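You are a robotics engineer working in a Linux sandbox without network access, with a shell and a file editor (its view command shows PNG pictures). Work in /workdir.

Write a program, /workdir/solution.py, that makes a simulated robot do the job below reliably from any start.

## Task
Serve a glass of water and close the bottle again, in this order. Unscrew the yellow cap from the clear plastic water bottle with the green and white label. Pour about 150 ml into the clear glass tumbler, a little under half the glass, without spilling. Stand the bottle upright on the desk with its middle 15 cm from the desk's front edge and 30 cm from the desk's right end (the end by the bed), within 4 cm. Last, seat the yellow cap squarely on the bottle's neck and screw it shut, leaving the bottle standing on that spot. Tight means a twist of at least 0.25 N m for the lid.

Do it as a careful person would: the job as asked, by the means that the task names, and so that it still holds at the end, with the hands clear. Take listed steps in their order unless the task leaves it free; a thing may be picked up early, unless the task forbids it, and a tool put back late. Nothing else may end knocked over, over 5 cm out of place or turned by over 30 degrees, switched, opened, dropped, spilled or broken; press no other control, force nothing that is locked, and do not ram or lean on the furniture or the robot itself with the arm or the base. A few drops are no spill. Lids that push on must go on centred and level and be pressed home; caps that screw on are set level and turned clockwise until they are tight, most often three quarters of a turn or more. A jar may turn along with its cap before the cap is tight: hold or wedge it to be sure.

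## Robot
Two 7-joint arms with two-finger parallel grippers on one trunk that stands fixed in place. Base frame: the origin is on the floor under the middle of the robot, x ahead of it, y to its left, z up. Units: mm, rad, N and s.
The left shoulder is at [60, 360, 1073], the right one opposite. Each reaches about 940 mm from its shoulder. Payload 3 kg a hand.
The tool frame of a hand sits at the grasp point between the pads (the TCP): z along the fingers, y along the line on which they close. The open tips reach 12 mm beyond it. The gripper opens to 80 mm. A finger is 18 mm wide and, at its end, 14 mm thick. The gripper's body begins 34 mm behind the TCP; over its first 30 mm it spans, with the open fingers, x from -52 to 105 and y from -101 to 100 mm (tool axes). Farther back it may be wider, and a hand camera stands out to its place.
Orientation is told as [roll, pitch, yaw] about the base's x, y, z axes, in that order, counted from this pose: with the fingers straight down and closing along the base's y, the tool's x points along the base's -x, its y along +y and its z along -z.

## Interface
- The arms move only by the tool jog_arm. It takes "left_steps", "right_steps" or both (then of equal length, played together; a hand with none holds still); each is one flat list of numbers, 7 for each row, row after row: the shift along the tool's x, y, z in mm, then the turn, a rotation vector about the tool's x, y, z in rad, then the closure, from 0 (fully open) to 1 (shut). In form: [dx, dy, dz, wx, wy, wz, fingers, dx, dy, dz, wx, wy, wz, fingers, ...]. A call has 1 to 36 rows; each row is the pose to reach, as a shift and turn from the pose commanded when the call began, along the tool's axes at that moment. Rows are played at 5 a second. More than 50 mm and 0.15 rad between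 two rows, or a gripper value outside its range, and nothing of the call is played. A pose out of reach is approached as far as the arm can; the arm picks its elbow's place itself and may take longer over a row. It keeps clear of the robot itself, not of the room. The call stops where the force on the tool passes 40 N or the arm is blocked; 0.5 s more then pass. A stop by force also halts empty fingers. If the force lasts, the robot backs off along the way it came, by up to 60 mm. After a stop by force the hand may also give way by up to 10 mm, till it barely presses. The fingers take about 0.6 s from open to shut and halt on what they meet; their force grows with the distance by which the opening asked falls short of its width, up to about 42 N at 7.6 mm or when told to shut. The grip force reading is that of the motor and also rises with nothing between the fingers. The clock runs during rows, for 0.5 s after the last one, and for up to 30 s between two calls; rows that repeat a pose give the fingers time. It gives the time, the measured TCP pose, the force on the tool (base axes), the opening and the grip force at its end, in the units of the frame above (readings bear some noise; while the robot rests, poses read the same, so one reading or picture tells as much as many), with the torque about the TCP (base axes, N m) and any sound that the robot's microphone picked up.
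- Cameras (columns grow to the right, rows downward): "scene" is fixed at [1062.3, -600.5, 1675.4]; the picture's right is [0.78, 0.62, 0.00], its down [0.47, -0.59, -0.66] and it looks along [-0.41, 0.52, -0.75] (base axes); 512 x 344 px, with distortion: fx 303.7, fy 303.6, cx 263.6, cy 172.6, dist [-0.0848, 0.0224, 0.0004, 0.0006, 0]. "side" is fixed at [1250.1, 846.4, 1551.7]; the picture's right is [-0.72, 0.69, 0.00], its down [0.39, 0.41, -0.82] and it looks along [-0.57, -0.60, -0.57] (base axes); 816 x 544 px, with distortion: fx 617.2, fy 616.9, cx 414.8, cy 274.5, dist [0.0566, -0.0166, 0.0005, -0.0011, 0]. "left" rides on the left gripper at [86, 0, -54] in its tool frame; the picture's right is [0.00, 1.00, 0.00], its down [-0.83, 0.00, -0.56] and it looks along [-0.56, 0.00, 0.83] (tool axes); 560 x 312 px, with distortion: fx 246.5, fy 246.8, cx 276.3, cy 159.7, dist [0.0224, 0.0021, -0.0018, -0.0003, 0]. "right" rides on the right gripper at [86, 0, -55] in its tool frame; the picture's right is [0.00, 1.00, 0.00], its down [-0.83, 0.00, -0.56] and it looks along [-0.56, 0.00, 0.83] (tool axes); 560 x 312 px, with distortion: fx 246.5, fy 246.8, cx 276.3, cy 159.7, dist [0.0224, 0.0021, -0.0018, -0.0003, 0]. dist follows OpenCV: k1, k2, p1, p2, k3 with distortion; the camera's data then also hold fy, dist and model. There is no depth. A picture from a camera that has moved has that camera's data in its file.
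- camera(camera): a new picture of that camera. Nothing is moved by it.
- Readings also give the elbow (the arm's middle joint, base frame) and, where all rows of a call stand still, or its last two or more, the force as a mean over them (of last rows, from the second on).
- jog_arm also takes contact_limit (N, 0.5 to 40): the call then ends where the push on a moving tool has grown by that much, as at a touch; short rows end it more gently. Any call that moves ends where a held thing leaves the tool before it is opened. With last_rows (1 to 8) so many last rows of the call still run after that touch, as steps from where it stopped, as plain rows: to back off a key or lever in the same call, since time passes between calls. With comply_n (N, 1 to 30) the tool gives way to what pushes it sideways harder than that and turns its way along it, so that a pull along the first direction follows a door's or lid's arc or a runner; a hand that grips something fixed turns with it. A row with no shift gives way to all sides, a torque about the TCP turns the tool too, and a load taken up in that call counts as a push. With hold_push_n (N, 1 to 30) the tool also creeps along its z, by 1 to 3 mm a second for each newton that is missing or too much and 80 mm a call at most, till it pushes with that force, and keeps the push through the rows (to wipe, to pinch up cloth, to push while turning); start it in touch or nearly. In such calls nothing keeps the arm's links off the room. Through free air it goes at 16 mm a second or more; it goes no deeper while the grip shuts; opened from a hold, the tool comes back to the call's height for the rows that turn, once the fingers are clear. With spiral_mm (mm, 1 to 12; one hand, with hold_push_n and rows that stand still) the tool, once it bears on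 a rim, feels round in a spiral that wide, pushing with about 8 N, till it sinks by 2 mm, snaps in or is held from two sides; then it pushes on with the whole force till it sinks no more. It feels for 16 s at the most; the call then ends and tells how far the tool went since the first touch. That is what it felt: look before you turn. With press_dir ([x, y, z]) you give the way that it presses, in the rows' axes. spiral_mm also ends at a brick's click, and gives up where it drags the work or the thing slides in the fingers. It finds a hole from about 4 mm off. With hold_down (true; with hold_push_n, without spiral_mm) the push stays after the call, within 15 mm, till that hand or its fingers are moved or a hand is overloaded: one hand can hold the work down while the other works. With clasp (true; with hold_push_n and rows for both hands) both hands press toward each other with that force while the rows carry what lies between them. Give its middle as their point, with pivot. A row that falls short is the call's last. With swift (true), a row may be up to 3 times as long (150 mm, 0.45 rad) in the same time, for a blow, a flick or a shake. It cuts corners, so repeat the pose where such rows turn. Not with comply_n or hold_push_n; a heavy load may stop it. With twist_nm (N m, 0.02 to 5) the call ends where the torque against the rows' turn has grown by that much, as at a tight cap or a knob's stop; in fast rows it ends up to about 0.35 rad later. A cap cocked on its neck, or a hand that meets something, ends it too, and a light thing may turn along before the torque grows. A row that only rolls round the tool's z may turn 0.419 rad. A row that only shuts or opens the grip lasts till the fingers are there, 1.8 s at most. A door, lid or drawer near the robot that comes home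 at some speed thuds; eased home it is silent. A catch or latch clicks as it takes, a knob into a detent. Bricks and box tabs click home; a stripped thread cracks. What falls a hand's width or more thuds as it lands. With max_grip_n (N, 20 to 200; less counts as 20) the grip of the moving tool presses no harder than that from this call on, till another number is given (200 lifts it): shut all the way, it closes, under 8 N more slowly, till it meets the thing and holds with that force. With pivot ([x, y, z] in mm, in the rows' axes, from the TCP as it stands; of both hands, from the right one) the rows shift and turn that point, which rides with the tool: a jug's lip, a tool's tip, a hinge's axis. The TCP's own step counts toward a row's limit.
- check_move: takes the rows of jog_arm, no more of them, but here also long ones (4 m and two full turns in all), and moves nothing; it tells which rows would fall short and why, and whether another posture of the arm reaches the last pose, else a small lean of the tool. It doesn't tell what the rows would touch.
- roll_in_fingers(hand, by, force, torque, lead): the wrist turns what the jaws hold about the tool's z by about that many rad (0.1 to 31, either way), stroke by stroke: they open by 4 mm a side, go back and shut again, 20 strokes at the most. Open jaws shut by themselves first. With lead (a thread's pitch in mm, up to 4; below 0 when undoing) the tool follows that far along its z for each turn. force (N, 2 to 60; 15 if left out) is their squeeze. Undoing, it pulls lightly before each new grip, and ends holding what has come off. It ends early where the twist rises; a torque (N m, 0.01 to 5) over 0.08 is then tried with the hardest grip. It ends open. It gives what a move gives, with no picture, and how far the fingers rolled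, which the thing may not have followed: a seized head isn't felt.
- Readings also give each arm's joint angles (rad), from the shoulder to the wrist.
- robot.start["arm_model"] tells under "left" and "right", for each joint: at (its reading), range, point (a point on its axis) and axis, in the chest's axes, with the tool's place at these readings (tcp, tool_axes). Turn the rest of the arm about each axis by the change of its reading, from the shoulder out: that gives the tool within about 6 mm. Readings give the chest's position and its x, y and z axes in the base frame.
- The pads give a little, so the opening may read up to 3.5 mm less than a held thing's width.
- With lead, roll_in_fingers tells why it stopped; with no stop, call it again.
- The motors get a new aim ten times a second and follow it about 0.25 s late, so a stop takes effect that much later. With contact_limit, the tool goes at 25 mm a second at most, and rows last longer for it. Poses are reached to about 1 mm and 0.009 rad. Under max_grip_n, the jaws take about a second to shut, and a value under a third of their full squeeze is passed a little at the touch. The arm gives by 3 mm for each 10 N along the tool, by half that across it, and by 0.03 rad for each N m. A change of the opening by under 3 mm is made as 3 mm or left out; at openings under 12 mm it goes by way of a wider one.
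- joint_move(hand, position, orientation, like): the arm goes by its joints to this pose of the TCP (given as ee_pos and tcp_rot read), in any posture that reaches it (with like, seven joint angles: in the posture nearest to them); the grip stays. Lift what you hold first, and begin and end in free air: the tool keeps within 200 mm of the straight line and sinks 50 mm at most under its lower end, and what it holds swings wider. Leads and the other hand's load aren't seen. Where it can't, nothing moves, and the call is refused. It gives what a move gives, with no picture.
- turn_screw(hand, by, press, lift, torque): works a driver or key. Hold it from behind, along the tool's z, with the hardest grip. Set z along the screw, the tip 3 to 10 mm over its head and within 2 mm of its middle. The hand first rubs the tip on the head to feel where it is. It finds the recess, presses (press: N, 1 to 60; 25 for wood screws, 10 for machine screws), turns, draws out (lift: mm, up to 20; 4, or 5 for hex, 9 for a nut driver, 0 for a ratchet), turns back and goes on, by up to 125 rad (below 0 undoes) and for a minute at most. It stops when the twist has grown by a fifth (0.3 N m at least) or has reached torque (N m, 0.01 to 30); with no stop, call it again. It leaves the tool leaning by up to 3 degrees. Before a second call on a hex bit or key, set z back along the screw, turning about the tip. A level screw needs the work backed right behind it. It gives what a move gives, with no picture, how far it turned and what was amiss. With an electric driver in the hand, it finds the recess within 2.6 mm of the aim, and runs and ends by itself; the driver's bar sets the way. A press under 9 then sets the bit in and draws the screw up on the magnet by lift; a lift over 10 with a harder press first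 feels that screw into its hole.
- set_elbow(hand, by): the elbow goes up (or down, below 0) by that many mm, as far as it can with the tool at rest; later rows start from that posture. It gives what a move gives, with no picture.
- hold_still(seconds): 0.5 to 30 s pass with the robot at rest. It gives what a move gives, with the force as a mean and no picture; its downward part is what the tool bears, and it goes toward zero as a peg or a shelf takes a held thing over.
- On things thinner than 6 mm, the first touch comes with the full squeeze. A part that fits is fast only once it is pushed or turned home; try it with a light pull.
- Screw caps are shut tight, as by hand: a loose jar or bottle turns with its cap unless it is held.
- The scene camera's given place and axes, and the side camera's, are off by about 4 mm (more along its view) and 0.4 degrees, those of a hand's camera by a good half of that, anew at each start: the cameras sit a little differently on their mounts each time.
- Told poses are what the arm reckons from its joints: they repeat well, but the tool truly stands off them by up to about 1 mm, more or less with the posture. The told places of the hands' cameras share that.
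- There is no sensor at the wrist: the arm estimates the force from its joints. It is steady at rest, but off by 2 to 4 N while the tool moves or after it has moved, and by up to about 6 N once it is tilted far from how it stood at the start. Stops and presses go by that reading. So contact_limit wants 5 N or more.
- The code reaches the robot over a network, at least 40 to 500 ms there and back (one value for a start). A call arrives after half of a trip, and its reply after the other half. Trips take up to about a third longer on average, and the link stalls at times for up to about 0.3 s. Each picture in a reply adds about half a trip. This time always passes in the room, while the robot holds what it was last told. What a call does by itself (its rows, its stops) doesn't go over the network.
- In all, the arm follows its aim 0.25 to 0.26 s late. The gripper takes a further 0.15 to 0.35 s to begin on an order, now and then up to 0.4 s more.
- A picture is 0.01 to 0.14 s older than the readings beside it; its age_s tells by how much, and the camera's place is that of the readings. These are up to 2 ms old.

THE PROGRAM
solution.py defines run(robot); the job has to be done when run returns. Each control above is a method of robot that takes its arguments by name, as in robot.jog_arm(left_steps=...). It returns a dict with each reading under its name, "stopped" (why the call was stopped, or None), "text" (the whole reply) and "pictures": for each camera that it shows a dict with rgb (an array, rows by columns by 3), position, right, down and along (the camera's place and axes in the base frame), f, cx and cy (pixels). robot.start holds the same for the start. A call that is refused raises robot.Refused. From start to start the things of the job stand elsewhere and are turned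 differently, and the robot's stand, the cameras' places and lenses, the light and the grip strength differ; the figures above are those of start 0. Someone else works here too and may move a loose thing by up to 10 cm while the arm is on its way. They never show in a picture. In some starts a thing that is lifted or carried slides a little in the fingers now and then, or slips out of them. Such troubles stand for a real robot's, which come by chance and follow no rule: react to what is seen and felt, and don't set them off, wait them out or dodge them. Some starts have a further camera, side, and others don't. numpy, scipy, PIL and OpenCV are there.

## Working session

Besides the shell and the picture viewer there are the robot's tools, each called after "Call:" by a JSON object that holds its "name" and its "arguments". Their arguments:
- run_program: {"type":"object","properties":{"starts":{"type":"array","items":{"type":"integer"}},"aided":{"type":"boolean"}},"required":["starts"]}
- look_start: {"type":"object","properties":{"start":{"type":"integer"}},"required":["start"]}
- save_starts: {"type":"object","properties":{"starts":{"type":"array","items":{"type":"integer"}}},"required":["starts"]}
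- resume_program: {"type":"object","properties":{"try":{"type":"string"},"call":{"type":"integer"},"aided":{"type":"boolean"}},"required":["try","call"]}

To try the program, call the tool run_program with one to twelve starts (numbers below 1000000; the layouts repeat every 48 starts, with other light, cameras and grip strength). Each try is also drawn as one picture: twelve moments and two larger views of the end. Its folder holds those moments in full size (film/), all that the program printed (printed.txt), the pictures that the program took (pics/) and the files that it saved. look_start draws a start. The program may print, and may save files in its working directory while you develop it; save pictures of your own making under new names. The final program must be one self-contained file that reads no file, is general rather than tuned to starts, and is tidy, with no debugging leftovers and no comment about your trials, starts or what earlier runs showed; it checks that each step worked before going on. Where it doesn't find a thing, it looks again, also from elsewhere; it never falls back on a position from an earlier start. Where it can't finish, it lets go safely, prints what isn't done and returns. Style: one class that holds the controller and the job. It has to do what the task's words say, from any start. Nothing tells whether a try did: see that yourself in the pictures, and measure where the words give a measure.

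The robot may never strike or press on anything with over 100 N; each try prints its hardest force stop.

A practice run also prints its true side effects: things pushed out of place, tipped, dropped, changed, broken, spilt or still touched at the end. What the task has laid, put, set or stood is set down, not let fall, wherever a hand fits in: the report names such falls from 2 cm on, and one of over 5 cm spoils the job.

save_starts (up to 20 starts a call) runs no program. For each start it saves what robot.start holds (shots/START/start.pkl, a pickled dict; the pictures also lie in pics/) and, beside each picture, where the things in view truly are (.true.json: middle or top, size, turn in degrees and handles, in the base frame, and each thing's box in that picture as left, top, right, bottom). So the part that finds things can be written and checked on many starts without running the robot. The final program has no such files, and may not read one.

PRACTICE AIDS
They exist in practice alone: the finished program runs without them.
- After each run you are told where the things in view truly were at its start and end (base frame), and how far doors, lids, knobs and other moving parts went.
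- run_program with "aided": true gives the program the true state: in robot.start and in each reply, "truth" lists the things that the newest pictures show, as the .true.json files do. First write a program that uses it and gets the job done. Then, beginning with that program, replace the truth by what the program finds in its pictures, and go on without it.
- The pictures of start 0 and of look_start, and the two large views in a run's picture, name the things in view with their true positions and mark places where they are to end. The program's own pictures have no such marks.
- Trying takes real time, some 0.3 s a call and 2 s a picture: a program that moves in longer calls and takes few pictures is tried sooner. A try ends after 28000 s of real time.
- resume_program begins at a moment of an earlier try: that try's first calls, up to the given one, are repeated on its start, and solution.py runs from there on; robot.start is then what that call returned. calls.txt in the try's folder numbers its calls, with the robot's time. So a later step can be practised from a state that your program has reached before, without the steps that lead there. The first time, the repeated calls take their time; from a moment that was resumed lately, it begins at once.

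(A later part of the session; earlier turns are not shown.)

Call:
{"name": "run_program", "arguments": {"starts": [1,2,3,4,6,7,9,10,12,15,19,31], "aided": true}}

```text
start 1: the program ran to its end; ended at 228 s after 141 calls; force stops 0; side effects: none; picture: runs/010_start1/film.png
truly, at the start (base frame, mm): water bottle middle [833.0, 457.0, 886.0], turned -2.0 degrees; tumbler middle [650.0, -120.0, 826.0], turned -91.0 degrees; front desk strip top [755.0, 185.0, 780.0], turned -90.0 degrees; lid middle [833.0, 457.0, 990.0], turned -2.0 degrees
truly, at the end (base frame, mm): water bottle middle [769.0, -180.0, 886.0], turned -51.0 degrees; tumbler middle [650.0, -120.0, 826.0], turned -91.0 degrees; front desk strip top [755.0, 185.0, 780.0], turned -90.0 degrees; lid middle [703.0, -294.0, 786.0], turned 58.0 degrees
truly, parts that move: lower blue folder cover turns from 0 (shut) to 178 (open) degrees: -0 at the start, -0 to -0 on the way, -0 at the end; upper blue folder cover turns from 0 (shut) to 178 (open) degrees: -0 at the start, -0 to -0 on the way, -0 at the end; socket one switch turns from -11 (shut) to 11 (open) degrees: -11 at the start, -11 to -11 on the way, -11 at the end; socket two switch turns from -11 (shut) to 11 (open) degrees: -11 at the start, -11 to -11 on the way, -11 at the end; socket three switch turns from -11 (shut) to 11 (open) degrees: -11 at the start, -11 to -11 on the way, -11 at the end; socket four switch turns from -11 (shut) to 11 (open) degrees: -11 at the start, -11 to -11 on the way, -11 at the end; number pad zero key slides from 0 (shut) to 3 (open) mm: -0 at the start, -0 to -0 on the way, -0 at the end; right key slides from 0 (shut) to 3 (open) mm: -0 at the start, -0 to -0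 on the way, -0 at the end
finished

start 2: the program ran to its end; ended at 263 s after 143 calls; force stops 0; side effects: none; picture: runs/010_start2/film.png
truly, at the start (base frame, mm): water bottle middle [656.0, 274.0, 886.0], turned 113.0 degrees; tumbler middle [811.0, 20.0, 826.0], turned -140.0 degrees; front desk strip top [755.0, 185.0, 780.0], turned -90.0 degrees; lid middle [656.0, 274.0, 990.0], turned 113.0 degrees
truly, at the end (base frame, mm): water bottle middle [771.0, -181.0, 886.0], turned 101.0 degrees; tumbler middle [811.0, 20.0, 826.0], turned -139.0 degrees; front desk strip top [755.0, 185.0, 780.0], turned -90.0 degrees; lid middle [771.0, -181.0, 990.0], turned 113.0 degrees
truly, parts that move: lower blue folder cover turns from 0 (shut) to 178 (open) degrees: -0 at the start, -0 to -0 on the way, -0 at the end; upper blue folder cover turns from 0 (shut) to 178 (open) degrees: -0 at the start, -0 to -0 on the way, -0 at the end; yellow folder cover turns from 0 (shut) to 178 (open) degrees: -0 at the start, -0 to -0 on the way, -0 at the end; number pad zero key slides from 0 (shut) to 3 (open) mm: -0 at the start, -0 to -0 on the way, -0 at the end; right key slides from 0 (shut) to 3 (open) mm: -0 at the start, -0 to -0 on the way, -0 at the end; number pad dot key slides from 0 (shut) to 3 (open) mm: -0 at the start, -0 to -0 on the way, -0 at the end; down key slides from 0 (shut) to 3 (open) mm: -0 at the start, -0 to -0 on the way, -0 at the end; number pad enter key slides from 0 (shut) to 3 (open) mm: -0 at the start, -0 to -0 on the way, -0 at the end
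finished

start 3: the program ran to its end; ended at 219 s after 143 calls; force stops 0; side effects: none; picture: runs/010_start3/film.png
truly, at the start (base frame, mm): water bottle middle [664.0, 468.0, 886.0], turned -72.0 degrees; tumbler middle [865.0, -62.0, 826.0], turned -135.0 degrees; front desk strip top [755.0, 185.0, 780.0], turned -90.0 degrees; lid middle [664.0, 468.0, 990.0], turned -72.0 degrees
truly, at the end (base frame, mm): water bottle middle [769.0, -177.0, 886.0], turned -109.0 degrees; tumbler middle [865.0, -62.0, 826.0], turned -135.0 degrees; front desk strip top [755.0, 185.0, 780.0], turned -90.0 degrees; lid middle [769.0, -177.0, 990.0], turned -98.0 degrees
truly, parts that move: lower blue folder cover turns from 0 (shut) to 178 (open) degrees: -0 at the start, -0 to -0 on the way, -0 at the end; upper blue folder cover turns from 0 (shut) to 178 (open) degrees: -0 at the start, -0 to -0 on the way, -0 at the end; yellow folder cover turns from 0 (shut) to 178 (open) degrees: -0 at the start, -0 to -0 on the way, -0 at the end; socket one switch turns from -11 (shut) to 11 (open) degrees: -11 at the start, -11 to -11 on the way, -11 at the end; socket two switch turns from -11 (shut) to 11 (open) degrees: -11 at the start, -11 to -11 on the way, -11 at the end; down key slides from 0 (shut) to 3 (open) mm: -0 at the start, -0 to -0 on the way, -0 at the end; left key slides from 0 (shut) to 3 (open) mm: -0 at the start, -0 to -0 on the way, -0 at the end; right ctrl key slides from 0 (shut) to 3 (open) mm: -0 at the start, -0 to -0 on the way, -0 at the end
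finished

start 4: the program ran to its end; ended at 236 s after 141 calls; force stops 0; side effects: none; picture: runs/010_start4/film.png
truly, at the start (base frame, mm): water bottle middle [711.0, 265.0, 886.0], turned -91.0 degrees; tumbler middle [766.0, 5.0, 826.0], turned -15.0 degrees; front desk strip top [805.0, 185.0, 780.0], turned -90.0 degrees; lid middle [711.0, 265.0, 990.0], turned -91.0 degrees
truly, at the end (base frame, mm): water bottle middle [806.0, -171.0, 886.0], turned -107.0 degrees; tumbler middle [766.0, 5.0, 826.0], turned -15.0 degrees; front desk strip top [805.0, 185.0, 780.0], turned -90.0 degrees; lid middle [806.0, -171.0, 990.0], turned -95.0 degrees
truly, parts that move: lower blue folder cover turns from 0 (shut) to 178 (open) degrees: -0 at the start, -0 to -0 on the way, -0 at the end; upper blue folder cover turns from 0 (shut) to 178 (open) degrees: -0 at the start, -0 to -0 on the way, -0 at the end; number pad zero key slides from 0 (shut) to 3 (open) mm: -0 at the start, -0 to -0 on the way, -0 at the end; right key slides from 0 (shut) to 3 (open) mm: -0 at the start, -0 to -0 on the way, -0 at the end; number pad dot key slides from 0 (shut) to 3 (open) mm: -0 at the start, -0 to -0 on the way, -0 at the end; down key slides from 0 (shut) to 3 (open) mm: -0 at the start, -0 to -0 on the way, -0 at the end; number pad enter key slides from 0 (shut) to 3 (open) mm: -0 at the start, -0 to -0 on the way, -0 at the end; yellow folder cover turns from 0 (shut) to 178 (open) degrees: -0 at the start, -0 to -0 on the way, -0 at the end
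finished

start 6: the program ran to its end; ended at 40 s after 28 calls; force stops 0; side effects: water tipped; picture: runs/010_start6/film.png
truly, at the start (base frame, mm): water bottle middle [713.0, 237.0, 886.0], turned 109.0 degrees; tumbler middle [705.0, 7.0, 826.0], turned -74.0 degrees; front desk strip top [755.0, 185.0, 780.0], turned -90.0 degrees; lid middle [713.0, 237.0, 990.0], turned 109.0 degrees
truly, at the end (base frame, mm): water bottle middle [145.0, 393.0, 32.0], turned -27.0 degrees; tumbler middle [705.0, 7.0, 826.0], turned -74.0 degrees; front desk strip top [755.0, 185.0, 780.0], turned -90.0 degrees; near power lead middle [986.0, 204.0, 786.0]; crumpled plastic bag middle [996.0, 188.0, 784.0], its own corners [[909.0, 291.0, 787.0], [919.0, 102.0, 780.0], [1080.0, 84.0, 781.0], [1078.0, 284.0, 780.0]], 80% lying open; near lead plug middle [1009.0, 183.0, 800.0], turned 35.0 degrees
truly, parts that move: lower blue folder cover turns from 0 (shut) to 178 (open) degrees: -0 at the start, -0 to -0 on the way, -0 at the end; upper blue folder cover turns from 0 (shut) to 178 (open) degrees: -0 at the start, -0 to -0 on the way, -0 at the end; yellow folder cover turns from 0 (shut) to 178 (open) degrees: -0 at the start, -0 to -0 on the way, -0 at the end
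self.bottle = self.sight_bottle()
                  ~~~~~~~~~~~~~~~~~^^
  File "solution.py", line 872, in sight_bottle
    if s.truth['water bottle']['tilt']>10: raise RuntimeError('bottle down')
                                           ^^^^^^^^^^^^^^^^^^^^^^^^^^^^^^^^^
RuntimeError: bottle down

start 7: the program ran to its end; ended at 244 s after 127 calls; force stops 0; side effects: none; picture: runs/010_start7/film.png
truly, at the start (base frame, mm): water bottle middle [730.0, 542.0, 886.0], turned 162.0 degrees; tumbler middle [665.0, 246.0, 826.0], turned -50.0 degrees; front desk strip top [705.0, 235.0, 780.0], turned -90.0 degrees; lid middle [730.0, 542.0, 990.0], turned 162.0 degrees
truly, at the end (base frame, mm): water bottle middle [719.0, -128.0, 886.0], turned 114.0 degrees; tumbler middle [665.0, 246.0, 826.0], turned -50.0 degrees; front desk strip top [705.0, 235.0, 780.0], turned -90.0 degrees; lid middle [719.0, -128.0, 990.0], turned 133.0 degrees; pink rag middle [919.0, -317.0, 788.0], its own corners [[837.0, -251.0, 781.0], [885.0, -373.0, 781.0], [996.0, -392.0, 785.0], [997.0, -240.0, 781.0]], 46% lying open
truly, parts that move: socket one switch turns from -11 (shut) to 11 (open) degrees: -11 at the start, -11 to -11 on the way, -11 at the end; socket two switch turns from -11 (shut) to 11 (open) degrees: -11 at the start, -11 to -11 on the way, -11 at the end; socket three switch turns from -11 (shut) to 11 (open) degrees: -11 at the start, -11 to -11 on the way, -11 at the end; socket four switch turns from -11 (shut) to 11 (open) degrees: -11 at the start, -11 to -11 on the way, -11 at the end; number pad zero key slides from 0 (shut) to 3 (open) mm: -0 at the start, -0 to -0 on the way, -0 at the end; right key slides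 from 0 (shut) to 3 (open) mm: -0 at the start, -0 to -0 on the way, -0 at the end; number pad dot key slides from 0 (shut) to 3 (open) mm: -0 at the start, -0 to -0 on the way, -0 at the end; down key slides from 0 (shut) to 3 (open) mm: -0 at the start, -0 to -0 on the way, -0 at the end
finished

start 9: the program ran to its end; ended at 143 s after 119 calls; force stops 0; side effects: water is still touched; picture: runs/010_start9/film.png
truly, at the start (base frame, mm): water bottle middle [672.0, 303.0, 886.0], turned 52.0 degrees; tumbler middle [752.0, 64.0, 826.0], turned 17.0 degrees; front desk strip top [755.0, 185.0, 780.0], turned -90.0 degrees; lid middle [672.0, 303.0, 990.0], turned 52.0 degrees
truly, at the end (base frame, mm): water bottle middle [769.0, -179.0, 887.0], turned 25.0 degrees; tumbler middle [752.0, 64.0, 826.0], turned 17.0 degrees; front desk strip top [755.0, 185.0, 780.0], turned -90.0 degrees; lid middle [738.0, -263.0, 786.0], turned -32.0 degrees; pink rag middle [969.0, -367.0, 788.0], its own corners [[887.0, -301.0, 781.0], [935.0, -423.0, 781.0], [1046.0, -442.0, 785.0], [1047.0, -290.0, 781.0]], 46% lying open; lower blue folder cover middle [1074.0, -113.0, 796.0], turned to -0.0 degrees (shut 0.0, open 178.0); lower blue folder middle [1073.0, -113.0, 794.0], turned -86.0 degrees; upper blue folder cover middle [1089.0, -106.0, 801.0], turned to -0.0 degrees (shut 0.0, open 178.0); upper blue folder middle [1088.0, -106.0, 799.0], turned -86.0 degrees; video lead middle [1057.0, 4.0, 784.0]; bottom paper sheet middle [1088.0, -37.0, 805.0], its own corners [[976.0, 53.0, 794.0], [989.0, -142.0, 795.0], [1200.0, -128.0, 816.0], [1186.0, 68.0, 815.0]], 100% lying open; top paper sheet middle [1089.0, -36.0, 806.0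], its own corners [[974.0, 51.0, 794.0], [994.0, -144.0, 796.0], [1204.0, -122.0, 817.0], [1183.0, 73.0, 815.0]], 100% lying open; middle paper sheet middle [1090.0, -35.0, 806.0], its own corners [[972.0, 48.0, 794.0], [998.0, -146.0, 797.0], [1207.0, -117.0, 817.0], [1181.0, 77.0, 815.0]], 100% lying open; yellow folder middle [1120.0, -103.0, 805.0], turned -84.0 degrees; yellow folder cover middle [1121.0, -103.0, 807.0], turned to -0.0 degrees (shut 0.0, open 178.0); keyboard cord middle [1138.0, -230.0, 789.0]
truly, parts that move: lower blue folder cover turns from 0 (shut) to 178 (open) degrees: -0 at the start, -0 to -0 on the way, -0 at the end; upper blue folder cover turns from 0 (shut) to 178 (open) degrees: -0 at the start, -0 to -0 on the way, -0 at the end; left key slides from 0 (shut) to 3 (open) mm: -0 at the start, -0 to -0 on the way, -0 at the end; right ctrl key slides from 0 (shut) to 3 (open) mm: -0 at the start, -0 to -0 on the way, -0 at the end; right shift key slides from 0 (shut) to 3 (open) mm: -0 at the start, -0 to -0 on the way, -0 at the end; yellow folder cover turns from 0 (shut) to 178 (open) degrees: -0 at the start, -0 to -0 on the way, -0 at the end
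le
    self.fetch_cap()
    ~~~~~~~~~~~~~~^^
  File "solution.py", line 737, in fetch_cap
    yaw = self.go_right(self.at_height(self.cap, 50), yaws)
  File "solution.py", line 653, in go_right
    raise RuntimeError("the right hand finds no free way")
RuntimeError: the right hand finds no free way

start 10: the program ran to its end; ended at 256 s after 141 calls; force stops 1, the hardest at 40 N; side effects: none; picture: runs/010_start10/film.png
truly, at the start (base frame, mm): water bottle middle [833.0, 30.0, 886.0], turned 178.0 degrees; tumbler middle [727.0, -17.0, 826.0], turned 49.0 degrees; front desk strip top [755.0, 135.0, 780.0], turned -90.0 degrees; lid middle [833.0, 30.0, 990.0], turned 178.0 degrees
truly, at the end (base frame, mm): water bottle middle [763.0, -223.0, 886.0], turned 158.0 degrees; tumbler middle [727.0, -17.0, 826.0], turned 49.0 degrees; front desk strip top [755.0, 135.0, 780.0], turned -90.0 degrees; lid middle [763.0, -223.0, 990.0], turned 28.0 degrees
truly, parts that move: lower blue folder cover turns from 0 (shut) to 178 (open) degrees: -0 at the start, -0 to -0 on the way, -0 at the end; upper blue folder cover turns from 0 (shut) to 178 (open) degrees: -0 at the start, -0 to -0 on the way, -0 at the end; down key slides from 0 (shut) to 3 (open) mm: -0 at the start, -0 to -0 on the way, -0 at the end; left key slides from 0 (shut) to 3 (open) mm: -0 at the start, -0 to -0 on the way, -0 at the end; right ctrl key slides from 0 (shut) to 3 (open) mm: -0 at the start, -0 to -0 on the way, -0 at the end; right shift key slides from 0 (shut) to 3 (open) mm: -0 at the start, -0 to -0 on the way, -0 at the end; yellow folder cover turns from 0 (shut) to 178 (open) degrees: -0 at the start, -0 to -0 on the way, -0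 at the end; number pad zero key slides from 0 (shut) to 3 (open) mm: -0 at the start, -0 to -0 on the way, -0 at the end
finished

start 12: the program ran to its end; ended at 274 s after 143 calls; force stops 0; side effects: none; picture: runs/010_start12/film.png
truly, at the start (base frame, mm): water bottle middle [649.0, 271.0, 886.0], turned 3.0 degrees; tumbler middle [690.0, -28.0, 826.0], turned -27.0 degrees; front desk strip top [755.0, 185.0, 780.0], turned -90.0 degrees; lid middle [649.0, 271.0, 990.0], turned 3.0 degrees
truly, at the end (base frame, mm): water bottle middle [776.0, -184.0, 886.0], turned -29.0 degrees; tumbler middle [690.0, -28.0, 826.0], turned -27.0 degrees; front desk strip top [755.0, 185.0, 780.0], turned -90.0 degrees; lid middle [776.0, -184.0, 990.0], turned -22.0 degrees
truly, parts that move: lower blue folder cover turns from 0 (shut) to 178 (open) degrees: -0 at the start, -0 to -0 on the way, -0 at the end; upper blue folder cover turns from 0 (shut) to 178 (open) degrees: -0 at the start, -0 to -0 on the way, -0 at the end; number pad zero key slides from 0 (shut) to 3 (open) mm: -0 at the start, -0 to -0 on the way, -0 at the end; number pad dot key slides from 0 (shut) to 3 (open) mm: -0 at the start, -0 to -0 on the way, -0 at the end; right key slides from 0 (shut) to 3 (open) mm: -0 at the start, -0 to -0 on the way, -0 at the end; down key slides from 0 (shut) to 3 (open) mm: -0 at the start, -0 to -0 on the way, -0 at the end; left key slides from 0 (shut) to 3 (open) mm: -0 at the start, -0 to -0 on the way, -0 at the end; number pad enter key slides from 0 (shut) to 3 (open) mm: -0 at the start, -0 to -0 on the way, -0 at the end
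finished

start 15: the program ran to its end; ended at 217 s after 143 calls; force stops 0; side effects: none; picture: runs/010_start15/film.png
truly, at the start (base frame, mm): water bottle middle [735.0, 271.0, 886.0], turned -59.0 degrees; tumbler middle [890.0, 247.0, 826.0], turned -75.0 degrees; front desk strip top [805.0, 235.0, 780.0], turned -90.0 degrees; lid middle [735.0, 271.0, 990.0], turned -59.0 degrees
truly, at the end (base frame, mm): water bottle middle [795.0, -119.0, 886.0], turned -75.0 degrees; tumbler middle [890.0, 247.0, 826.0], turned -75.0 degrees; front desk strip top [805.0, 235.0, 780.0], turned -90.0 degrees; lid middle [795.0, -119.0, 990.0], turned 30.0 degrees
truly, parts that move: lower blue folder cover turns from 0 (shut) to 178 (open) degrees: -0 at the start, -0 to -0 on the way, -0 at the end; upper blue folder cover turns from 0 (shut) to 178 (open) degrees: -0 at the start, -0 to -0 on the way, -0 at the end; number pad zero key slides from 0 (shut) to 3 (open) mm: -0 at the start, -0 to -0 on the way, -0 at the end; right key slides from 0 (shut) to 3 (open) mm: -0 at the start, -0 to -0 on the way, -0 at the end; number pad dot key slides from 0 (shut) to 3 (open) mm: -0 at the start, -0 to -0 on the way, -0 at the end; down key slides from 0 (shut) to 3 (open) mm: -0 at the start, -0 to -0 on the way, -0 at the end; left key slides from 0 (shut) to 3 (open) mm: -0 at the start, -0 to -0 on the way, -0 at the end; right ctrl key slides from 0 (shut) to 3 (open) mm: -0 at the start, -0 to -0 on the way, -0 at the end
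finished

start 19: the program ran to its end; ended at 190 s after 131 calls; force stops 0; side effects: none; picture: runs/010_start19/film.png
truly, at the start (base frame, mm): water bottle middle [646.0, 126.0, 886.0], turned -100.0 degrees; tumbler middle [779.0, 30.0, 826.0], turned 76.0 degrees; front desk strip top [755.0, 185.0, 780.0], turned -90.0 degrees; lid middle [646.0, 126.0, 990.0], turned -100.0 degrees
truly, at the end (base frame, mm): water bottle middle [770.0, -178.0, 886.0], turned -109.0 degrees; tumbler middle [779.0, 30.0, 826.0], turned 76.0 degrees; front desk strip top [755.0, 185.0, 780.0], turned -90.0 degrees; lid middle [770.0, -178.0, 990.0], turned -76.0 degrees
truly, parts that move: lower blue folder cover turns from 0 (shut) to 178 (open) degrees: -0 at the start, -0 to -0 on the way, -0 at the end; upper blue folder cover turns from 0 (shut) to 178 (open) degrees: -0 at the start, -0 to -0 on the way, -0 at the end; yellow folder cover turns from 0 (shut) to 178 (open) degrees: -0 at the start, -0 to -0 on the way, -0 at the end; number pad zero key slides from 0 (shut) to 3 (open) mm: -0 at the start, -0 to -0 on the way, -0 at the end; right key slides from 0 (shut) to 3 (open) mm: -0 at the start, -0 to -0 on the way, -0 at the end; number pad dot key slides from 0 (shut) to 3 (open) mm: -0 at the start, -0 to -0 on the way, -0 at the end; number pad enter key slides from 0 (shut) to 3 (open) mm: -0 at the start, -0 to -0 on the way, -0 at the end; number pad one key slides from 0 (shut) to 3 (open) mm: -0 at the start, -0 to -0 on the way, -0 at the end
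finished

start 31: the program ran to its end; ended at 297 s after 161 calls; force stops 0; side effects: spilled 17 ml or g; something was spilt; picture: runs/010_start31/film.png
truly, at the start (base frame, mm): water bottle middle [731.0, 329.0, 886.0], turned -70.0 degrees; tumbler middle [671.0, -20.0, 826.0], turned 147.0 degrees; front desk strip top [755.0, 185.0, 780.0], turned -90.0 degrees; lid middle [731.0, 329.0, 990.0], turned -70.0 degrees
truly, at the end (base frame, mm): water bottle middle [768.0, -177.0, 886.0], turned -109.0 degrees; tumbler middle [671.0, -20.0, 826.0], turned 147.0 degrees; front desk strip top [755.0, 185.0, 780.0], turned -90.0 degrees; lid middle [768.0, -177.0, 990.0], turned 133.0 degrees
truly, parts that move: lower blue folder cover turns from 0 (shut) to 178 (open) degrees: -0 at the start, -0 to -0 on the way, -0 at the end; upper blue folder cover turns from 0 (shut) to 178 (open) degrees: -0 at the start, -0 to -0 on the way, -0 at the end; socket one switch turns from -11 (shut) to 11 (open) degrees: -11 at the start, -11 to -11 on the way, -11 at the end; yellow folder cover turns from 0 (shut) to 178 (open) degrees: -0 at the start, -0 to -0 on the way, -0 at the end; number pad zero key slides from 0 (shut) to 3 (open) mm: -0 at the start, -0 to -0 on the way, -0 at the end; number pad dot key slides from 0 (shut) to 3 (open) mm: -0 at the start, -0 to -0 on the way, -0 at the end; right key slides from 0 (shut) to 3 (open) mm: -0 at the start, -0 to -0 on the way, -0 at the end; down key slides from 0 (shut) to 3 (open) mm: -0 at the start, -0 to -0 on the way, -0 at the end
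finished
```

```bash
cd /workdir; for i in 1 2 3 4 6 7 9 10 12 15 19 31; do echo "== $i $(stat -c %y runs/010_start$i/001*.pkl | cut -c12-19) $(stat -c %y runs/010_start$i/log.txt | cut -c12-19)"; grep -E '!!|heard|left the tool|FINAL|rolled|blocked|40 N' runs/010_start$i/log.txt | cut -c1-200; done
```

```text
== 1 01:58:31 02:24:48
   t 80.7 fingers rolled: -6.632 | strokes: 3 | stopped: it has come off its thread and is still held L [673.1, 72.8, 912.5] 57.3 R [675.1, 69.6, 1001.8] 30.9
FINAL 63.0 177.2307859309398
   t 218.0 heard: thud | fingers rolled: 6.929 | strokes: 5 | stopped: the twist at the wrist rose to the torque asked for L [767.7, -177.3, 912.3] 55.9 R [770.5, -180.6, 1002.4] 48.0
== 2 01:59:14 02:33:40
   t 100.1 fingers rolled: -9.006 | strokes: 4 | stopped: it has come off its thread and is still held L [672.9, 72.6, 911.4] 56.9 R [676.7, 67.7, 1005.2] 30.8
FINAL 56.5 152.5996930392514
   t 251.3 fingers rolled: 4.224 | strokes: 5 | stopped: the twist at the wrist rose to the torque asked for L [768.8, -176.8, 911.6] 56.9 R [770.2, -182.0, 997.5] 47.6
== 3 01:58:03 02:28:20
   t 79.2 fingers rolled: -6.632 | strokes: 3 | stopped: it has come off its thread and is still held L [672.4, 72.7, 911.9] 55.9 R [674.6, 68.6, 1002.2] 30.7
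FINAL 60.5 167.66351858616454
   t 208.1 fingers rolled: 4.224 | strokes: 4 | stopped: the twist at the wrist rose to the torque asked for L [768.2, -176.8, 912.0] 55.9 R [769.1, -178.3, 997.0] 47.6
== 4 01:58:36 02:29:00
   t 87.8 fingers rolled: -6.632 | strokes: 3 | stopped: it has come off its thread and is still held L [723.0, -102.2, 912.0] 55.9 R [725.1, -104.9, 1002.9] 30.7
pour 150.9 86.0 move 53.0 140 None [-0.3 -1.2 -0. ] 86 85.7
FINAL 52.0 136.00830947414022
   t 224.2 fingers rolled: 4.398 | strokes: 4 | stopped: the twist at the wrist rose to the torque asked for L [803.7, -168.2, 911.9] 55.5 R [805.7, -170.6, 997.3] 47.7
== 6 01:58:04 02:00:05
!! SLIDE 20.30004659337007
   t 38.5 heard: thud | stopped in row 13 (left hand): the held thing left the tool; the commanded pose is now the measured one L [617.7, 77.8, 931.6] 51.7 R [599.4, -380.1, 1093.0] 80.1
!! SLIDE 216.1581904584155
   t 40.1 heard: thud, thud, thud L [617.9, 77.9, 932.1] 79.8 R [599.3, -380.1, 1093.0] 80.1
!! BOTTLE MOVED [713. 237.] [164. 383.] 40.1 90
== 7 01:58:05 02:24:21
   t 94.0 fingers rolled: -6.632 | strokes: 3 | stopped: it has come off its thread and is still held L [622.9, 122.4, 911.8] 57.6 R [624.3, 119.6, 1002.6] 30.8
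FINAL 37.0 83.36851551422646
   t 231.7 fingers rolled: 4.398 | strokes: 4 | stopped: the twist at the wrist rose to the torque asked for L [718.4, -126.2, 911.9] 57.6 R [718.7, -129.1, 997.7] 47.6
== 9 01:58:33 02:16:42
   t 76.3 fingers rolled: -6.807 | strokes: 3 | stopped: it has come off its thread and is still held L [672.6, -32.2, 912.1] 57.8 R [674.3, -35.4, 1003.7] 30.7
   t 82.2 stopped in row 13 (right hand): the held thing left the tool; the commanded pose is now the measured one L [672.6, -32.2, 912.1] 57.8 R [743.4, -301.7, 835.3] 20.8
FINAL 56.5 152.5996930392514
== 10 01:58:04 02:30:08
   t 84.2 fingers rolled: -6.632 | strokes: 3 | stopped: it has come off its thread and is still held L [673.8, 91.5, 912.1] 58.1 R [675.2, 89.1, 1002.0] 30.8
FINAL 54.0 143.33604864053896
   t 195.9 stops so far: 1, the hardest at 40 N | stopped in row 9 (left hand): the force on the tool passed its limit at 40 N (the readings are from after the stop); the commanded pose is now the mea
   t 245.1 stops so far: 1, the hardest at 40 N | fingers rolled: 6.65 | strokes: 6 | stopped: the twist at the wrist rose to the torque asked for L [763.3, -220.4, 911.3] 56.4 R [764.2, -223.0, 1000.
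   t 247.4 stops so far: 1, the hardest at 40 N L [763.4, -220.5, 911.3] 56.4 R [764.4, -222.5, 1050.7] 47.5
   t 248.6 stops so far: 1, the hardest at 40 N L [763.1, -220.5, 912.4] 79.4 R [764.3, -222.6, 1050.8] 47.5
   t 253.4 stops so far: 1, the hardest at 40 N L [692.8, -54.7, 1141.0] 79.4 R [764.6, -223.3, 1050.7] 47.5
   t 255.9 stops so far: 1, the hardest at 40 N L [692.5, -55.2, 1141.5] 79.4 R [599.6, -379.5, 1093.7] 47.5
== 12 01:59:18 02:35:23
!! SLIDE 5.695269039560685
   t 94.7 fingers rolled: -6.458 | strokes: 3 | stopped: it has come off its thread and is still held L [673.5, -207.1, 911.9] 55.6 R [674.0, -208.7, 1001.3] 30.8
pour 168.5 85.9 move 53.0 140 None [-1.1  0.6 -0.2] 86 86.0
FINAL 58.0 158.21360868723204
   t 261.4 fingers rolled: 4.224 | strokes: 5 | stopped: the twist at the wrist rose to the torque asked for L [776.0, -183.6, 911.9] 55.6 R [776.5, -184.1, 996.8] 47.6
== 15 01:59:15 02:27:50
   t 91.0 fingers rolled: -9.006 | strokes: 4 | stopped: it has come off its thread and is still held L [722.9, 18.8, 911.6] 56.7 R [723.5, 15.6, 1003.5] 31.1
FINAL 77.0 233.01015454403597
   t 206.0 fingers rolled: 4.363 | strokes: 4 | stopped: the twist at the wrist rose to the torque asked for L [795.4, -117.3, 911.2] 56.5 R [795.2, -119.0, 997.0] 47.5
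== 19 01:58:33 02:25:26
   t 59.8 fingers rolled: -6.807 | strokes: 3 | stopped: it has come off its thread and is still held L [642.8, 128.6, 911.6] 56.5 R [645.8, 124.6, 1002.1] 30.9
pour 106.6 86.6 move 53.0 140 None [ 0.2 -0.6  0.5] 86 86.7
FINAL 62.5 175.30790910293743
   t 180.2 fingers rolled: 4.224 | strokes: 5 | stopped: the twist at the wrist rose to the torque asked for L [769.1, -177.0, 912.0] 56.4 R [770.4, -178.6, 997.3] 47.5
== 31 01:59:16 02:36:29
   t 96.4 fingers rolled: -6.458 | strokes: 3 | stopped: it has come off its thread and is still held L [674.3, -206.6, 912.3] 57.0 R [675.3, -210.7, 1002.8] 30.7
FINAL 23.0 37.831829150344994
!! SLIDE 3.278022263633389
   t 220.5 heard: thud | stopped in row 10 (right hand): the held thing left the tool; the commanded pose is now the measured one L [768.3, -176.7, 911.9] 55.7 R [766.3, -293.7, 1013.7] 3.7
!! CAP MOVED [ 764. -375.] [ 769. -322.  786.]
   t 284.5 fingers rolled: 6.458 | strokes: 5 | stopped: the twist at the wrist rose to the torque asked for L [768.3, -176.9, 911.7] 55.4 R [767.7, -176.5, 1003.8] 47.7
```

```bash
cd /workdir && cat runs/010_start6/log.txt | head -12 | cut -c1-220; echo ==1; grep -vE '^pour' runs/010_start1/log.txt | tail -22 | cut -c1-250; echo ==12; head -8 runs/010_start12/log.txt | cut -c1-200; echo ==10; grep -vE '^pour' runs/010_start10/log.txt | tail -24 | cut -c1-330
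```

```text
hold 32.5 [0.3 0.4 0.5] 0 0.2 59.0 12.2
chk  35.0 [  0.5   0.5 -20.3] 0 0.1 51.7 [0.02, 0.44, 0.01, 2.14, 2.28, 1.02, -2.73]
!! SLIDE 20.30004659337007
   t 38.5 heard: thud | stopped in row 13 (left hand): the held thing left the tool; the commanded pose is now the measured one L [617.7, 77.8, 931.6] 51.7 R [599.4, -380.1, 1093.0] 80.1
chk  38.5 [ -39.   -60.9 -195.9] 141 0.2 51.7 [0.18, 0.36, 0.14, 2.28, 2.4, 1.0, -2.84]
!! SLIDE 216.1581904584155
   t 40.1 heard: thud, thud, thud L [617.9, 77.9, 932.1] 79.8 R [599.3, -380.1, 1093.0] 80.1
!! BOTTLE MOVED [713. 237.] [164. 383.] 40.1 90
Traceback (most recent call last):
  File "solution.py", line 907, in run
    try: Aided(robot).serve();print('finished')
         ~~~~~~~~~~~~~~~~~~^^
==1
chk  97.3 [ 0.   0.9 -0.5] 0 0.2 57.3 [0.07, 0.48, 0.26, 2.09, 2.37, 0.9, -2.83]
chk  101.7 [ 0.1  0.  -0.7] 0 0.3 57.3 [0.17, 0.7, 0.26, 1.76, 1.34, 1.37, -2.42]
chk  106.4 [ 0.4  0.1 -1. ] 56 55.9 57.4 [0.26, 0.83, 0.18, 1.5, 1.15, 1.5, -1.33]
chk  136.3 [ 0.5 -0.  -0. ] 0 0.2 57.3 [0.16, 0.7, 0.27, 1.76, 1.33, 1.37, -2.42]
FINAL 63.0 177.2307859309398
chk  140.5 [-0.1 -0.5 -1. ] 0 0.1 57.3 [0.16, 0.7, 0.27, 1.76, 1.33, 1.37, -2.42]
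chk  145.9 [-0.5  0.2 -0.1] 0 0.1 57.3 [0.42, 1.1, 0.32, 1.03, 1.98, 0.52, -2.43]
   t 148.9 stopped in row 7 (left hand): the force on the tool changed by as much as was asked; the commanded pose now lies on the row's line, as far along as the tool got L [769.4, -176.6, 912.3] 57.3 R [599.6, -380.1, 1092.6] 79.7
chk  150.8 [ 0.1  1.8 -1. ] 0 0.1 79.9 [0.43, 1.14, 0.32, 1.01, 1.98, 0.53, -2.44]
hold 153.2 [ 0.5  0.6 -0.1] 1 0.2 57.4 17.5
find 155.2 [ 752. -359.  786.] 0 [ 752.3 -358.2  939.7]
find 156.7 [ 752. -359.  786.] 0 [ 752.7 -358.6  830.2]
find 159.1 [ 752. -359.  786.] 0 [ 752.4 -358.8  793.5]
neck 161.9 [ 18. 179. 100.] [0.3 0.1 6.5] 0 0.4 [ 770. -180.  887.] 1
neck 165.5 [   1.    0. -141.] [0.7 0.  6.9] 0 0.2 [ 770. -180.  887.] 1
neck 166.6 [   0.    0. -123.] [0.5 0.5 6.7] 0 0.2 [ 770. -180.  887.] 1
neck 167.6 [   0.    0. -123.] [0.6 0.3 7.1] 0 0.2 [ 770. -180.  887.] 1
   t 169.9 stopped in row 8 (right hand): the force on the tool changed by as much as was asked; the commanded pose now lies on the row's line, as far along as the tool got L [767.8, -177.4, 912.7] 57.3 R [771.0, -179.8, 1006.6] 30.8
neck 169.9 [   0.    0. -113.] [1.  0.3 6.6] 0 0.2 [ 770. -180.  887.] 1
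   t 218.0 heard: thud | fingers rolled: 6.929 | strokes: 5 | stopped: the twist at the wrist rose to the torque asked for L [767.7, -177.3, 912.3] 55.9 R [770.5, -180.6, 1002.4] 48.0
cap  218.0 [ 703. -294.  786.] 180 [ 769. -180.  887.] 0 [ 770.5 -180.6 1002.4]
cap  225.6 [ 703. -294.  786.] 180 [ 769. -180.  886.] 0 [ 770.3 -180.3 1052.4]
==12
hold 41.6 [-0.1  0.1  0. ] 0 0.3 56.8 14.5
chk  44.5 [ 0.5  0.1 -0.7] 0 0.3 55.8 [-0.04, 0.31, -0.0, 2.37, 2.28, 1.1, -2.8]
chk  52.8 [-0.4 -0.1 -5.7] 1 0.3 55.6 [0.49, 0.88, 0.26, 1.39, 2.19, 0.64, -2.62]
!! SLIDE 5.695269039560685
   t 56.8 stopped in row 7 (left hand): the force on the tool changed by as much as was asked; the commanded pose now lies on the row's line, as far along as the tool got L [673.5, -207.2, 918.2] 55.6
chk  59.6 [-1.4  1.2  0.1] 0 0.2 79.6 [0.49, 0.92, 0.26, 1.37, 2.2, 0.65, -2.64]
hold 63.1 [-1.4  0.7  0.6] 0 0.1 55.8 17.3
cap  65.8 [ 674. -209.  990.] 0 [ 675. -208.  887.] 0 [ 674.4 -209.3 1028. ]
==10
chk  114.5 [-1.2  0.3  0. ] 56 55.9 58.1 [0.21, 0.62, 0.36, 1.86, 2.38, 0.67, -1.86]
chk  156.4 [-0.7  0.2  0. ] 0 0.2 58.1 [0.46, 0.54, 0.15, 1.96, 2.79, 0.78, -3.0]
FINAL 54.0 143.33604864053896
chk  161.9 [-0.8  0.3  0. ] 0 0.3 58.1 [0.46, 0.54, 0.15, 1.96, 2.79, 0.78, -3.0]
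chk  166.2 [-0.9  0.3 -0.8] 0 0.0 58.1 [0.62, 1.2, 0.08, 0.82, 2.01, 0.55, -2.23]
   t 169.9 stopped in row 7 (left hand): the force on the tool changed by as much as was asked; the commanded pose now lies on the row's line, as far along as the tool got L [764.2, -221.3, 912.2] 58.1 R [600.6, -380.2, 1093.5] 79.7
chk  172.5 [ 0.4  2.3 -0.5] 0 0.1 79.9 [0.61, 1.25, 0.08, 0.8, 2.02, 0.57, -2.25]
hold 175.4 [0.1 1.2 0.7] 0 0.2 58.3 15.2
find 177.9 [ 746. -421.  786.] 0 [ 747.  -420.   940.2]
find 180.0 [ 746. -421.  786.] 0 [ 746.5 -419.8  830.1]
find 183.1 [ 746. -421.  786.] 0 [ 746.2 -419.4  793.8]
neck 185.6 [ 18. 196. 100.] [ 0.4 -0.3  6.6] 0 0.2 [ 764. -224.  887.] 1
neck 189.8 [   2.   -1. -142.] [ 0.8 -0.1  6.9] 0 0.2 [ 764. -224.  887.] 0
neck 191.5 [   0.    0. -124.] [1.4 0.  7.3] 0 0.2 [ 764. -224.  887.] 1
neck 193.0 [  -1.    0. -124.] [ 0.4 -0.3  7.4] 0 0.2 [ 764. -224.  887.] 1
   t 195.9 stops so far: 1, the hardest at 40 N | stopped in row 9 (left hand): the force on the tool passed its limit at 40 N (the readings are from after the stop); the commanded pose is now the measured one L [762.5, -220.8, 911.7] 57.8 R [765.2, -223.5, 1000.9] 30.8
neck 195.9 [   0.    1. -106.] [ 1.3 -0.   6.9] 0 0.2 [ 764. -223.  888.] 0
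   t 245.1 stops so far: 1, the hardest at 40 N | fingers rolled: 6.65 | strokes: 6 | stopped: the twist at the wrist rose to the torque asked for L [763.3, -220.4, 911.3] 56.4 R [764.2, -223.0, 1000.8] 47.5
cap  245.1 [ 765. -224.  990.] 1 [ 764. -223.  887.] 1 [ 764.2 -223.  1000.8]
   t 247.4 stops so far: 1, the hardest at 40 N L [763.4, -220.5, 911.3] 56.4 R [764.4, -222.5, 1050.7] 47.5
   t 248.6 stops so far: 1, the hardest at 40 N L [763.1, -220.5, 912.4] 79.4 R [764.3, -222.6, 1050.8] 47.5
   t 253.4 stops so far: 1, the hardest at 40 N L [692.8, -54.7, 1141.0] 79.4 R [764.6, -223.3, 1050.7] 47.5
cap  253.4 [ 763. -223.  990.] 0 [ 763. -223.  886.] 0 [ 764.6 -223.3 1050.7]
   t 255.9 stops so far: 1, the hardest at 40 N L [692.5, -55.2, 1141.5] 79.4 R [599.6, -379.5, 1093.7] 47.5
```

```bash
cd /workdir && cat runs/010_start31/log.txt | sed -n '10,200p' | cut -c1-220; echo ==9;  grep -E '^(find|neck)' runs/010_start9/log.txt
```

```text
neck 99.5 [   1.    0. -142.] [-0.1  0.2  3.3] 0 0.4 [ 676. -211.  887.] 1
neck 104.1 [-88. 164.  89.] [-0.5  0.5  4.8] 0 0.2 [ 676. -211.  887.] 1
   t 106.7 stopped in row 5 (right hand): the force on the tool changed by as much as was asked; the commanded pose now lies on the row's line, as far along as the tool got L [674.4, -206.7, 912.3] 57.1 R [764.8, -374.8,
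find 110.0 [ 764. -375.  786.] 0 [ 764.3 -374.6  852.5]
chk  115.7 [ 1.9  0.2 -0.3] 1 0.3 57.0 [0.49, 0.88, 0.27, 1.39, 2.18, 0.63, -2.6]
chk  121.5 [1.7 0.2 0.3] 1 0.4 57.0 [0.12, 0.59, 0.14, 1.92, 1.39, 1.43, -2.49]
chk  128.0 [ 3.   0.4 -2.5] 55 56.1 56.6 [0.21, 0.72, 0.05, 1.69, 1.22, 1.54, -1.42]
pour 130.5 59.0 move 0.0 0 None [ 3.1  0.5 -3.2] 58 59.2
pour 132.5 62.0 move 0.0 0 None [ 2.8  0.2 -3. ] 62 62.3
pour 134.4 65.0 move 0.0 0 None [ 2.4 -0.2 -2.2] 64 65.2
pour 136.3 68.0 move 0.0 0 None [ 2.4  0.8 -3.6] 67 68.0
pour 138.2 71.0 move 0.0 0 None [ 2.3  0.3 -3.5] 71 71.2
pour 140.1 73.0 move 0.0 0 None [ 2.4  0.1 -2.7] 73 73.4
pour 142.1 75.0 move 0.0 0 None [ 2.4  0.2 -2.8] 74 75.2
pour 144.7 77.0 move 0.0 0 None [ 1.9  0.2 -2.6] 77 77.2
pour 146.6 79.0 move 0.0 0 None [ 1.8 -0.5 -2.7] 78 79.1
pour 148.7 81.0 move 20.0 29 None [ 2.5  0.7 -2.5] 81 81.3
pour 150.7 81.0 rest 23.0 38 -5.14 [ 2.5  0.7 -2.5] 81 81.3
pour 152.9 81.0 rest 15.0 13 -5.08 [ 2.4 -0.2 -2.4] 81 81.3
pour 154.9 81.0 rest 26.0 47 -4.99 [ 2.4 -0.2 -2.4] 81 81.3
pour 156.9 82.4 move 27.5 52 None [ 2.2 -0.4 -2.2] 82 82.7
pour 158.8 83.8 move 33.0 70 None [ 2.2 -0.  -2.2] 83 84.0
pour 160.8 85.2 move 23.0 38 None [ 2.2  0.5 -2.7] 85 85.4
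pour 162.7 86.6 move 29.0 57 None [ 2.1  0.  -2.9] 86 86.8
pour 164.7 88.0 move 31.0 63 None [ 2.4  0.3 -2.9] 88 88.3
pour 166.6 89.4 move 23.5 39 None [ 2.1 -0.2 -2.6] 89 89.9
pour 168.5 90.8 move 23.5 39 None [ 2.2  0.8 -3.5] 90 91.2
pour 170.5 92.2 move 24.0 41 None [ 2.6  0.8 -2.5] 92 92.6
pour 172.4 93.6 move 24.0 41 None [ 2.2 -0.1 -3.4] 93 94.0
pour 174.3 95.0 move 24.0 41 None [ 2.3  0.5 -3.4] 95 95.6
pour 176.2 96.4 move 23.5 39 None [ 2.5  0.6 -3.1] 96 97.1
chk  181.5 [ 2.5  0.6 -2.3] 0 0.6 56.2 [0.11, 0.59, 0.15, 1.91, 1.39, 1.42, -2.48]
FINAL 23.0 37.831829150344994
chk  188.1 [ 2.1  0.1 -3.3] 0 0.6 56.2 [0.11, 0.59, 0.15, 1.91, 1.39, 1.42, -2.48]
!! SLIDE 3.278022263633389
chk  196.1 [ 2.   0.4 -2. ] 3 0.5 55.2 [0.47, 1.09, 0.24, 1.03, 2.01, 0.54, -2.4]
   t 200.0 stopped in row 6 (left hand): the force on the tool changed by as much as was asked; the commanded pose now lies on the row's line, as far along as the tool got L [769.7, -177.0, 918.2] 55.2 R [599.9, -380.8, 
chk  202.8 [-3.   2.3 -0.5] 0 0.4 80.0 [0.46, 1.13, 0.25, 1.01, 2.02, 0.55, -2.42]
hold 205.5 [-3.7  1.2  0.6] 2 0.3 56.6 16.4
find 208.3 [ 764. -375.  786.] 0 [ 763.9 -375.1  939.5]
find 210.6 [ 764. -375.  786.] 0 [ 763.9 -374.7  829.6]
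find 214.0 [ 764. -375.  786.] 0 [ 764.1 -375.2  793.2]
neck 216.8 [  5. 199. 100.] [-0.   0.3  6.3] 0 0.3 [ 769. -176.  887.] 2
   t 220.5 heard: thud | stopped in row 10 (right hand): the held thing left the tool; the commanded pose is now the measured one L [768.3, -176.7, 911.9] 55.7 R [766.3, -293.7, 1013.7] 3.7
find 222.2 [ 769. -322.  786.] 0 [ 766.5 -293.8 1013.9]
!! CAP MOVED [ 764. -375.] [ 769. -322.  786.]
find 225.5 [ 769. -322.  786.] 0 [ 769.  -321.8  939.6]
find 228.4 [ 769. -322.  786.] 0 [ 768.4 -322.1  829.5]
find 231.9 [ 769. -322.  786.] 0 [ 768.5 -321.5  793.3]
neck 234.6 [  0. 145. 100.] [-0.7  0.4  6.3] 0 0.2 [ 769. -176.  887.] 2
neck 238.9 [  -1.    4. -141.] [-0.4  0.4  6.5] 0 0.3 [ 769. -176.  887.] 2
neck 240.8 [   0.    0. -123.] [-0.5  0.3  6.7] 0 0.3 [ 769. -176.  887.] 2
neck 242.5 [   0.    0. -123.] [-0.5  0.5  7. ] 0 0.3 [ 769. -176.  887.] 2
   t 245.5 stopped in row 7 (right hand): the force on the tool changed by as much as was asked; the commanded pose now lies on the row's line, as far along as the tool got L [768.3, -176.8, 911.9] 55.7 R [769.3, -176.2,
neck 245.5 [   0.    0. -113.] [0.2 0.3 6.8] 0 0.3 [ 769. -176.  887.] 2
   t 284.5 fingers rolled: 6.458 | strokes: 5 | stopped: the twist at the wrist rose to the torque asked for L [768.3, -176.9, 911.7] 55.4 R [767.7, -176.5, 1003.8] 47.7
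cap  284.5 [ 768. -176.  991.] 0 [ 768. -177.  887.] 0 [ 767.7 -176.5 1003.8]
cap  294.0 [ 768. -177.  990.] 0 [ 768. -177.  886.] 0 [ 767.8 -176.  1054.3]
==9
neck 79.1 [   0.    0. -141.] [0.3 0.1 6. ] 0 0.2 [674. -35. 887.] 0
find 85.2 [ 738. -263.  786.] 0 [ 742.4 -302.   895.8]
find 143.2 [ 738. -263.  786.] 0 [ 737.5 -264.   940.9]
```

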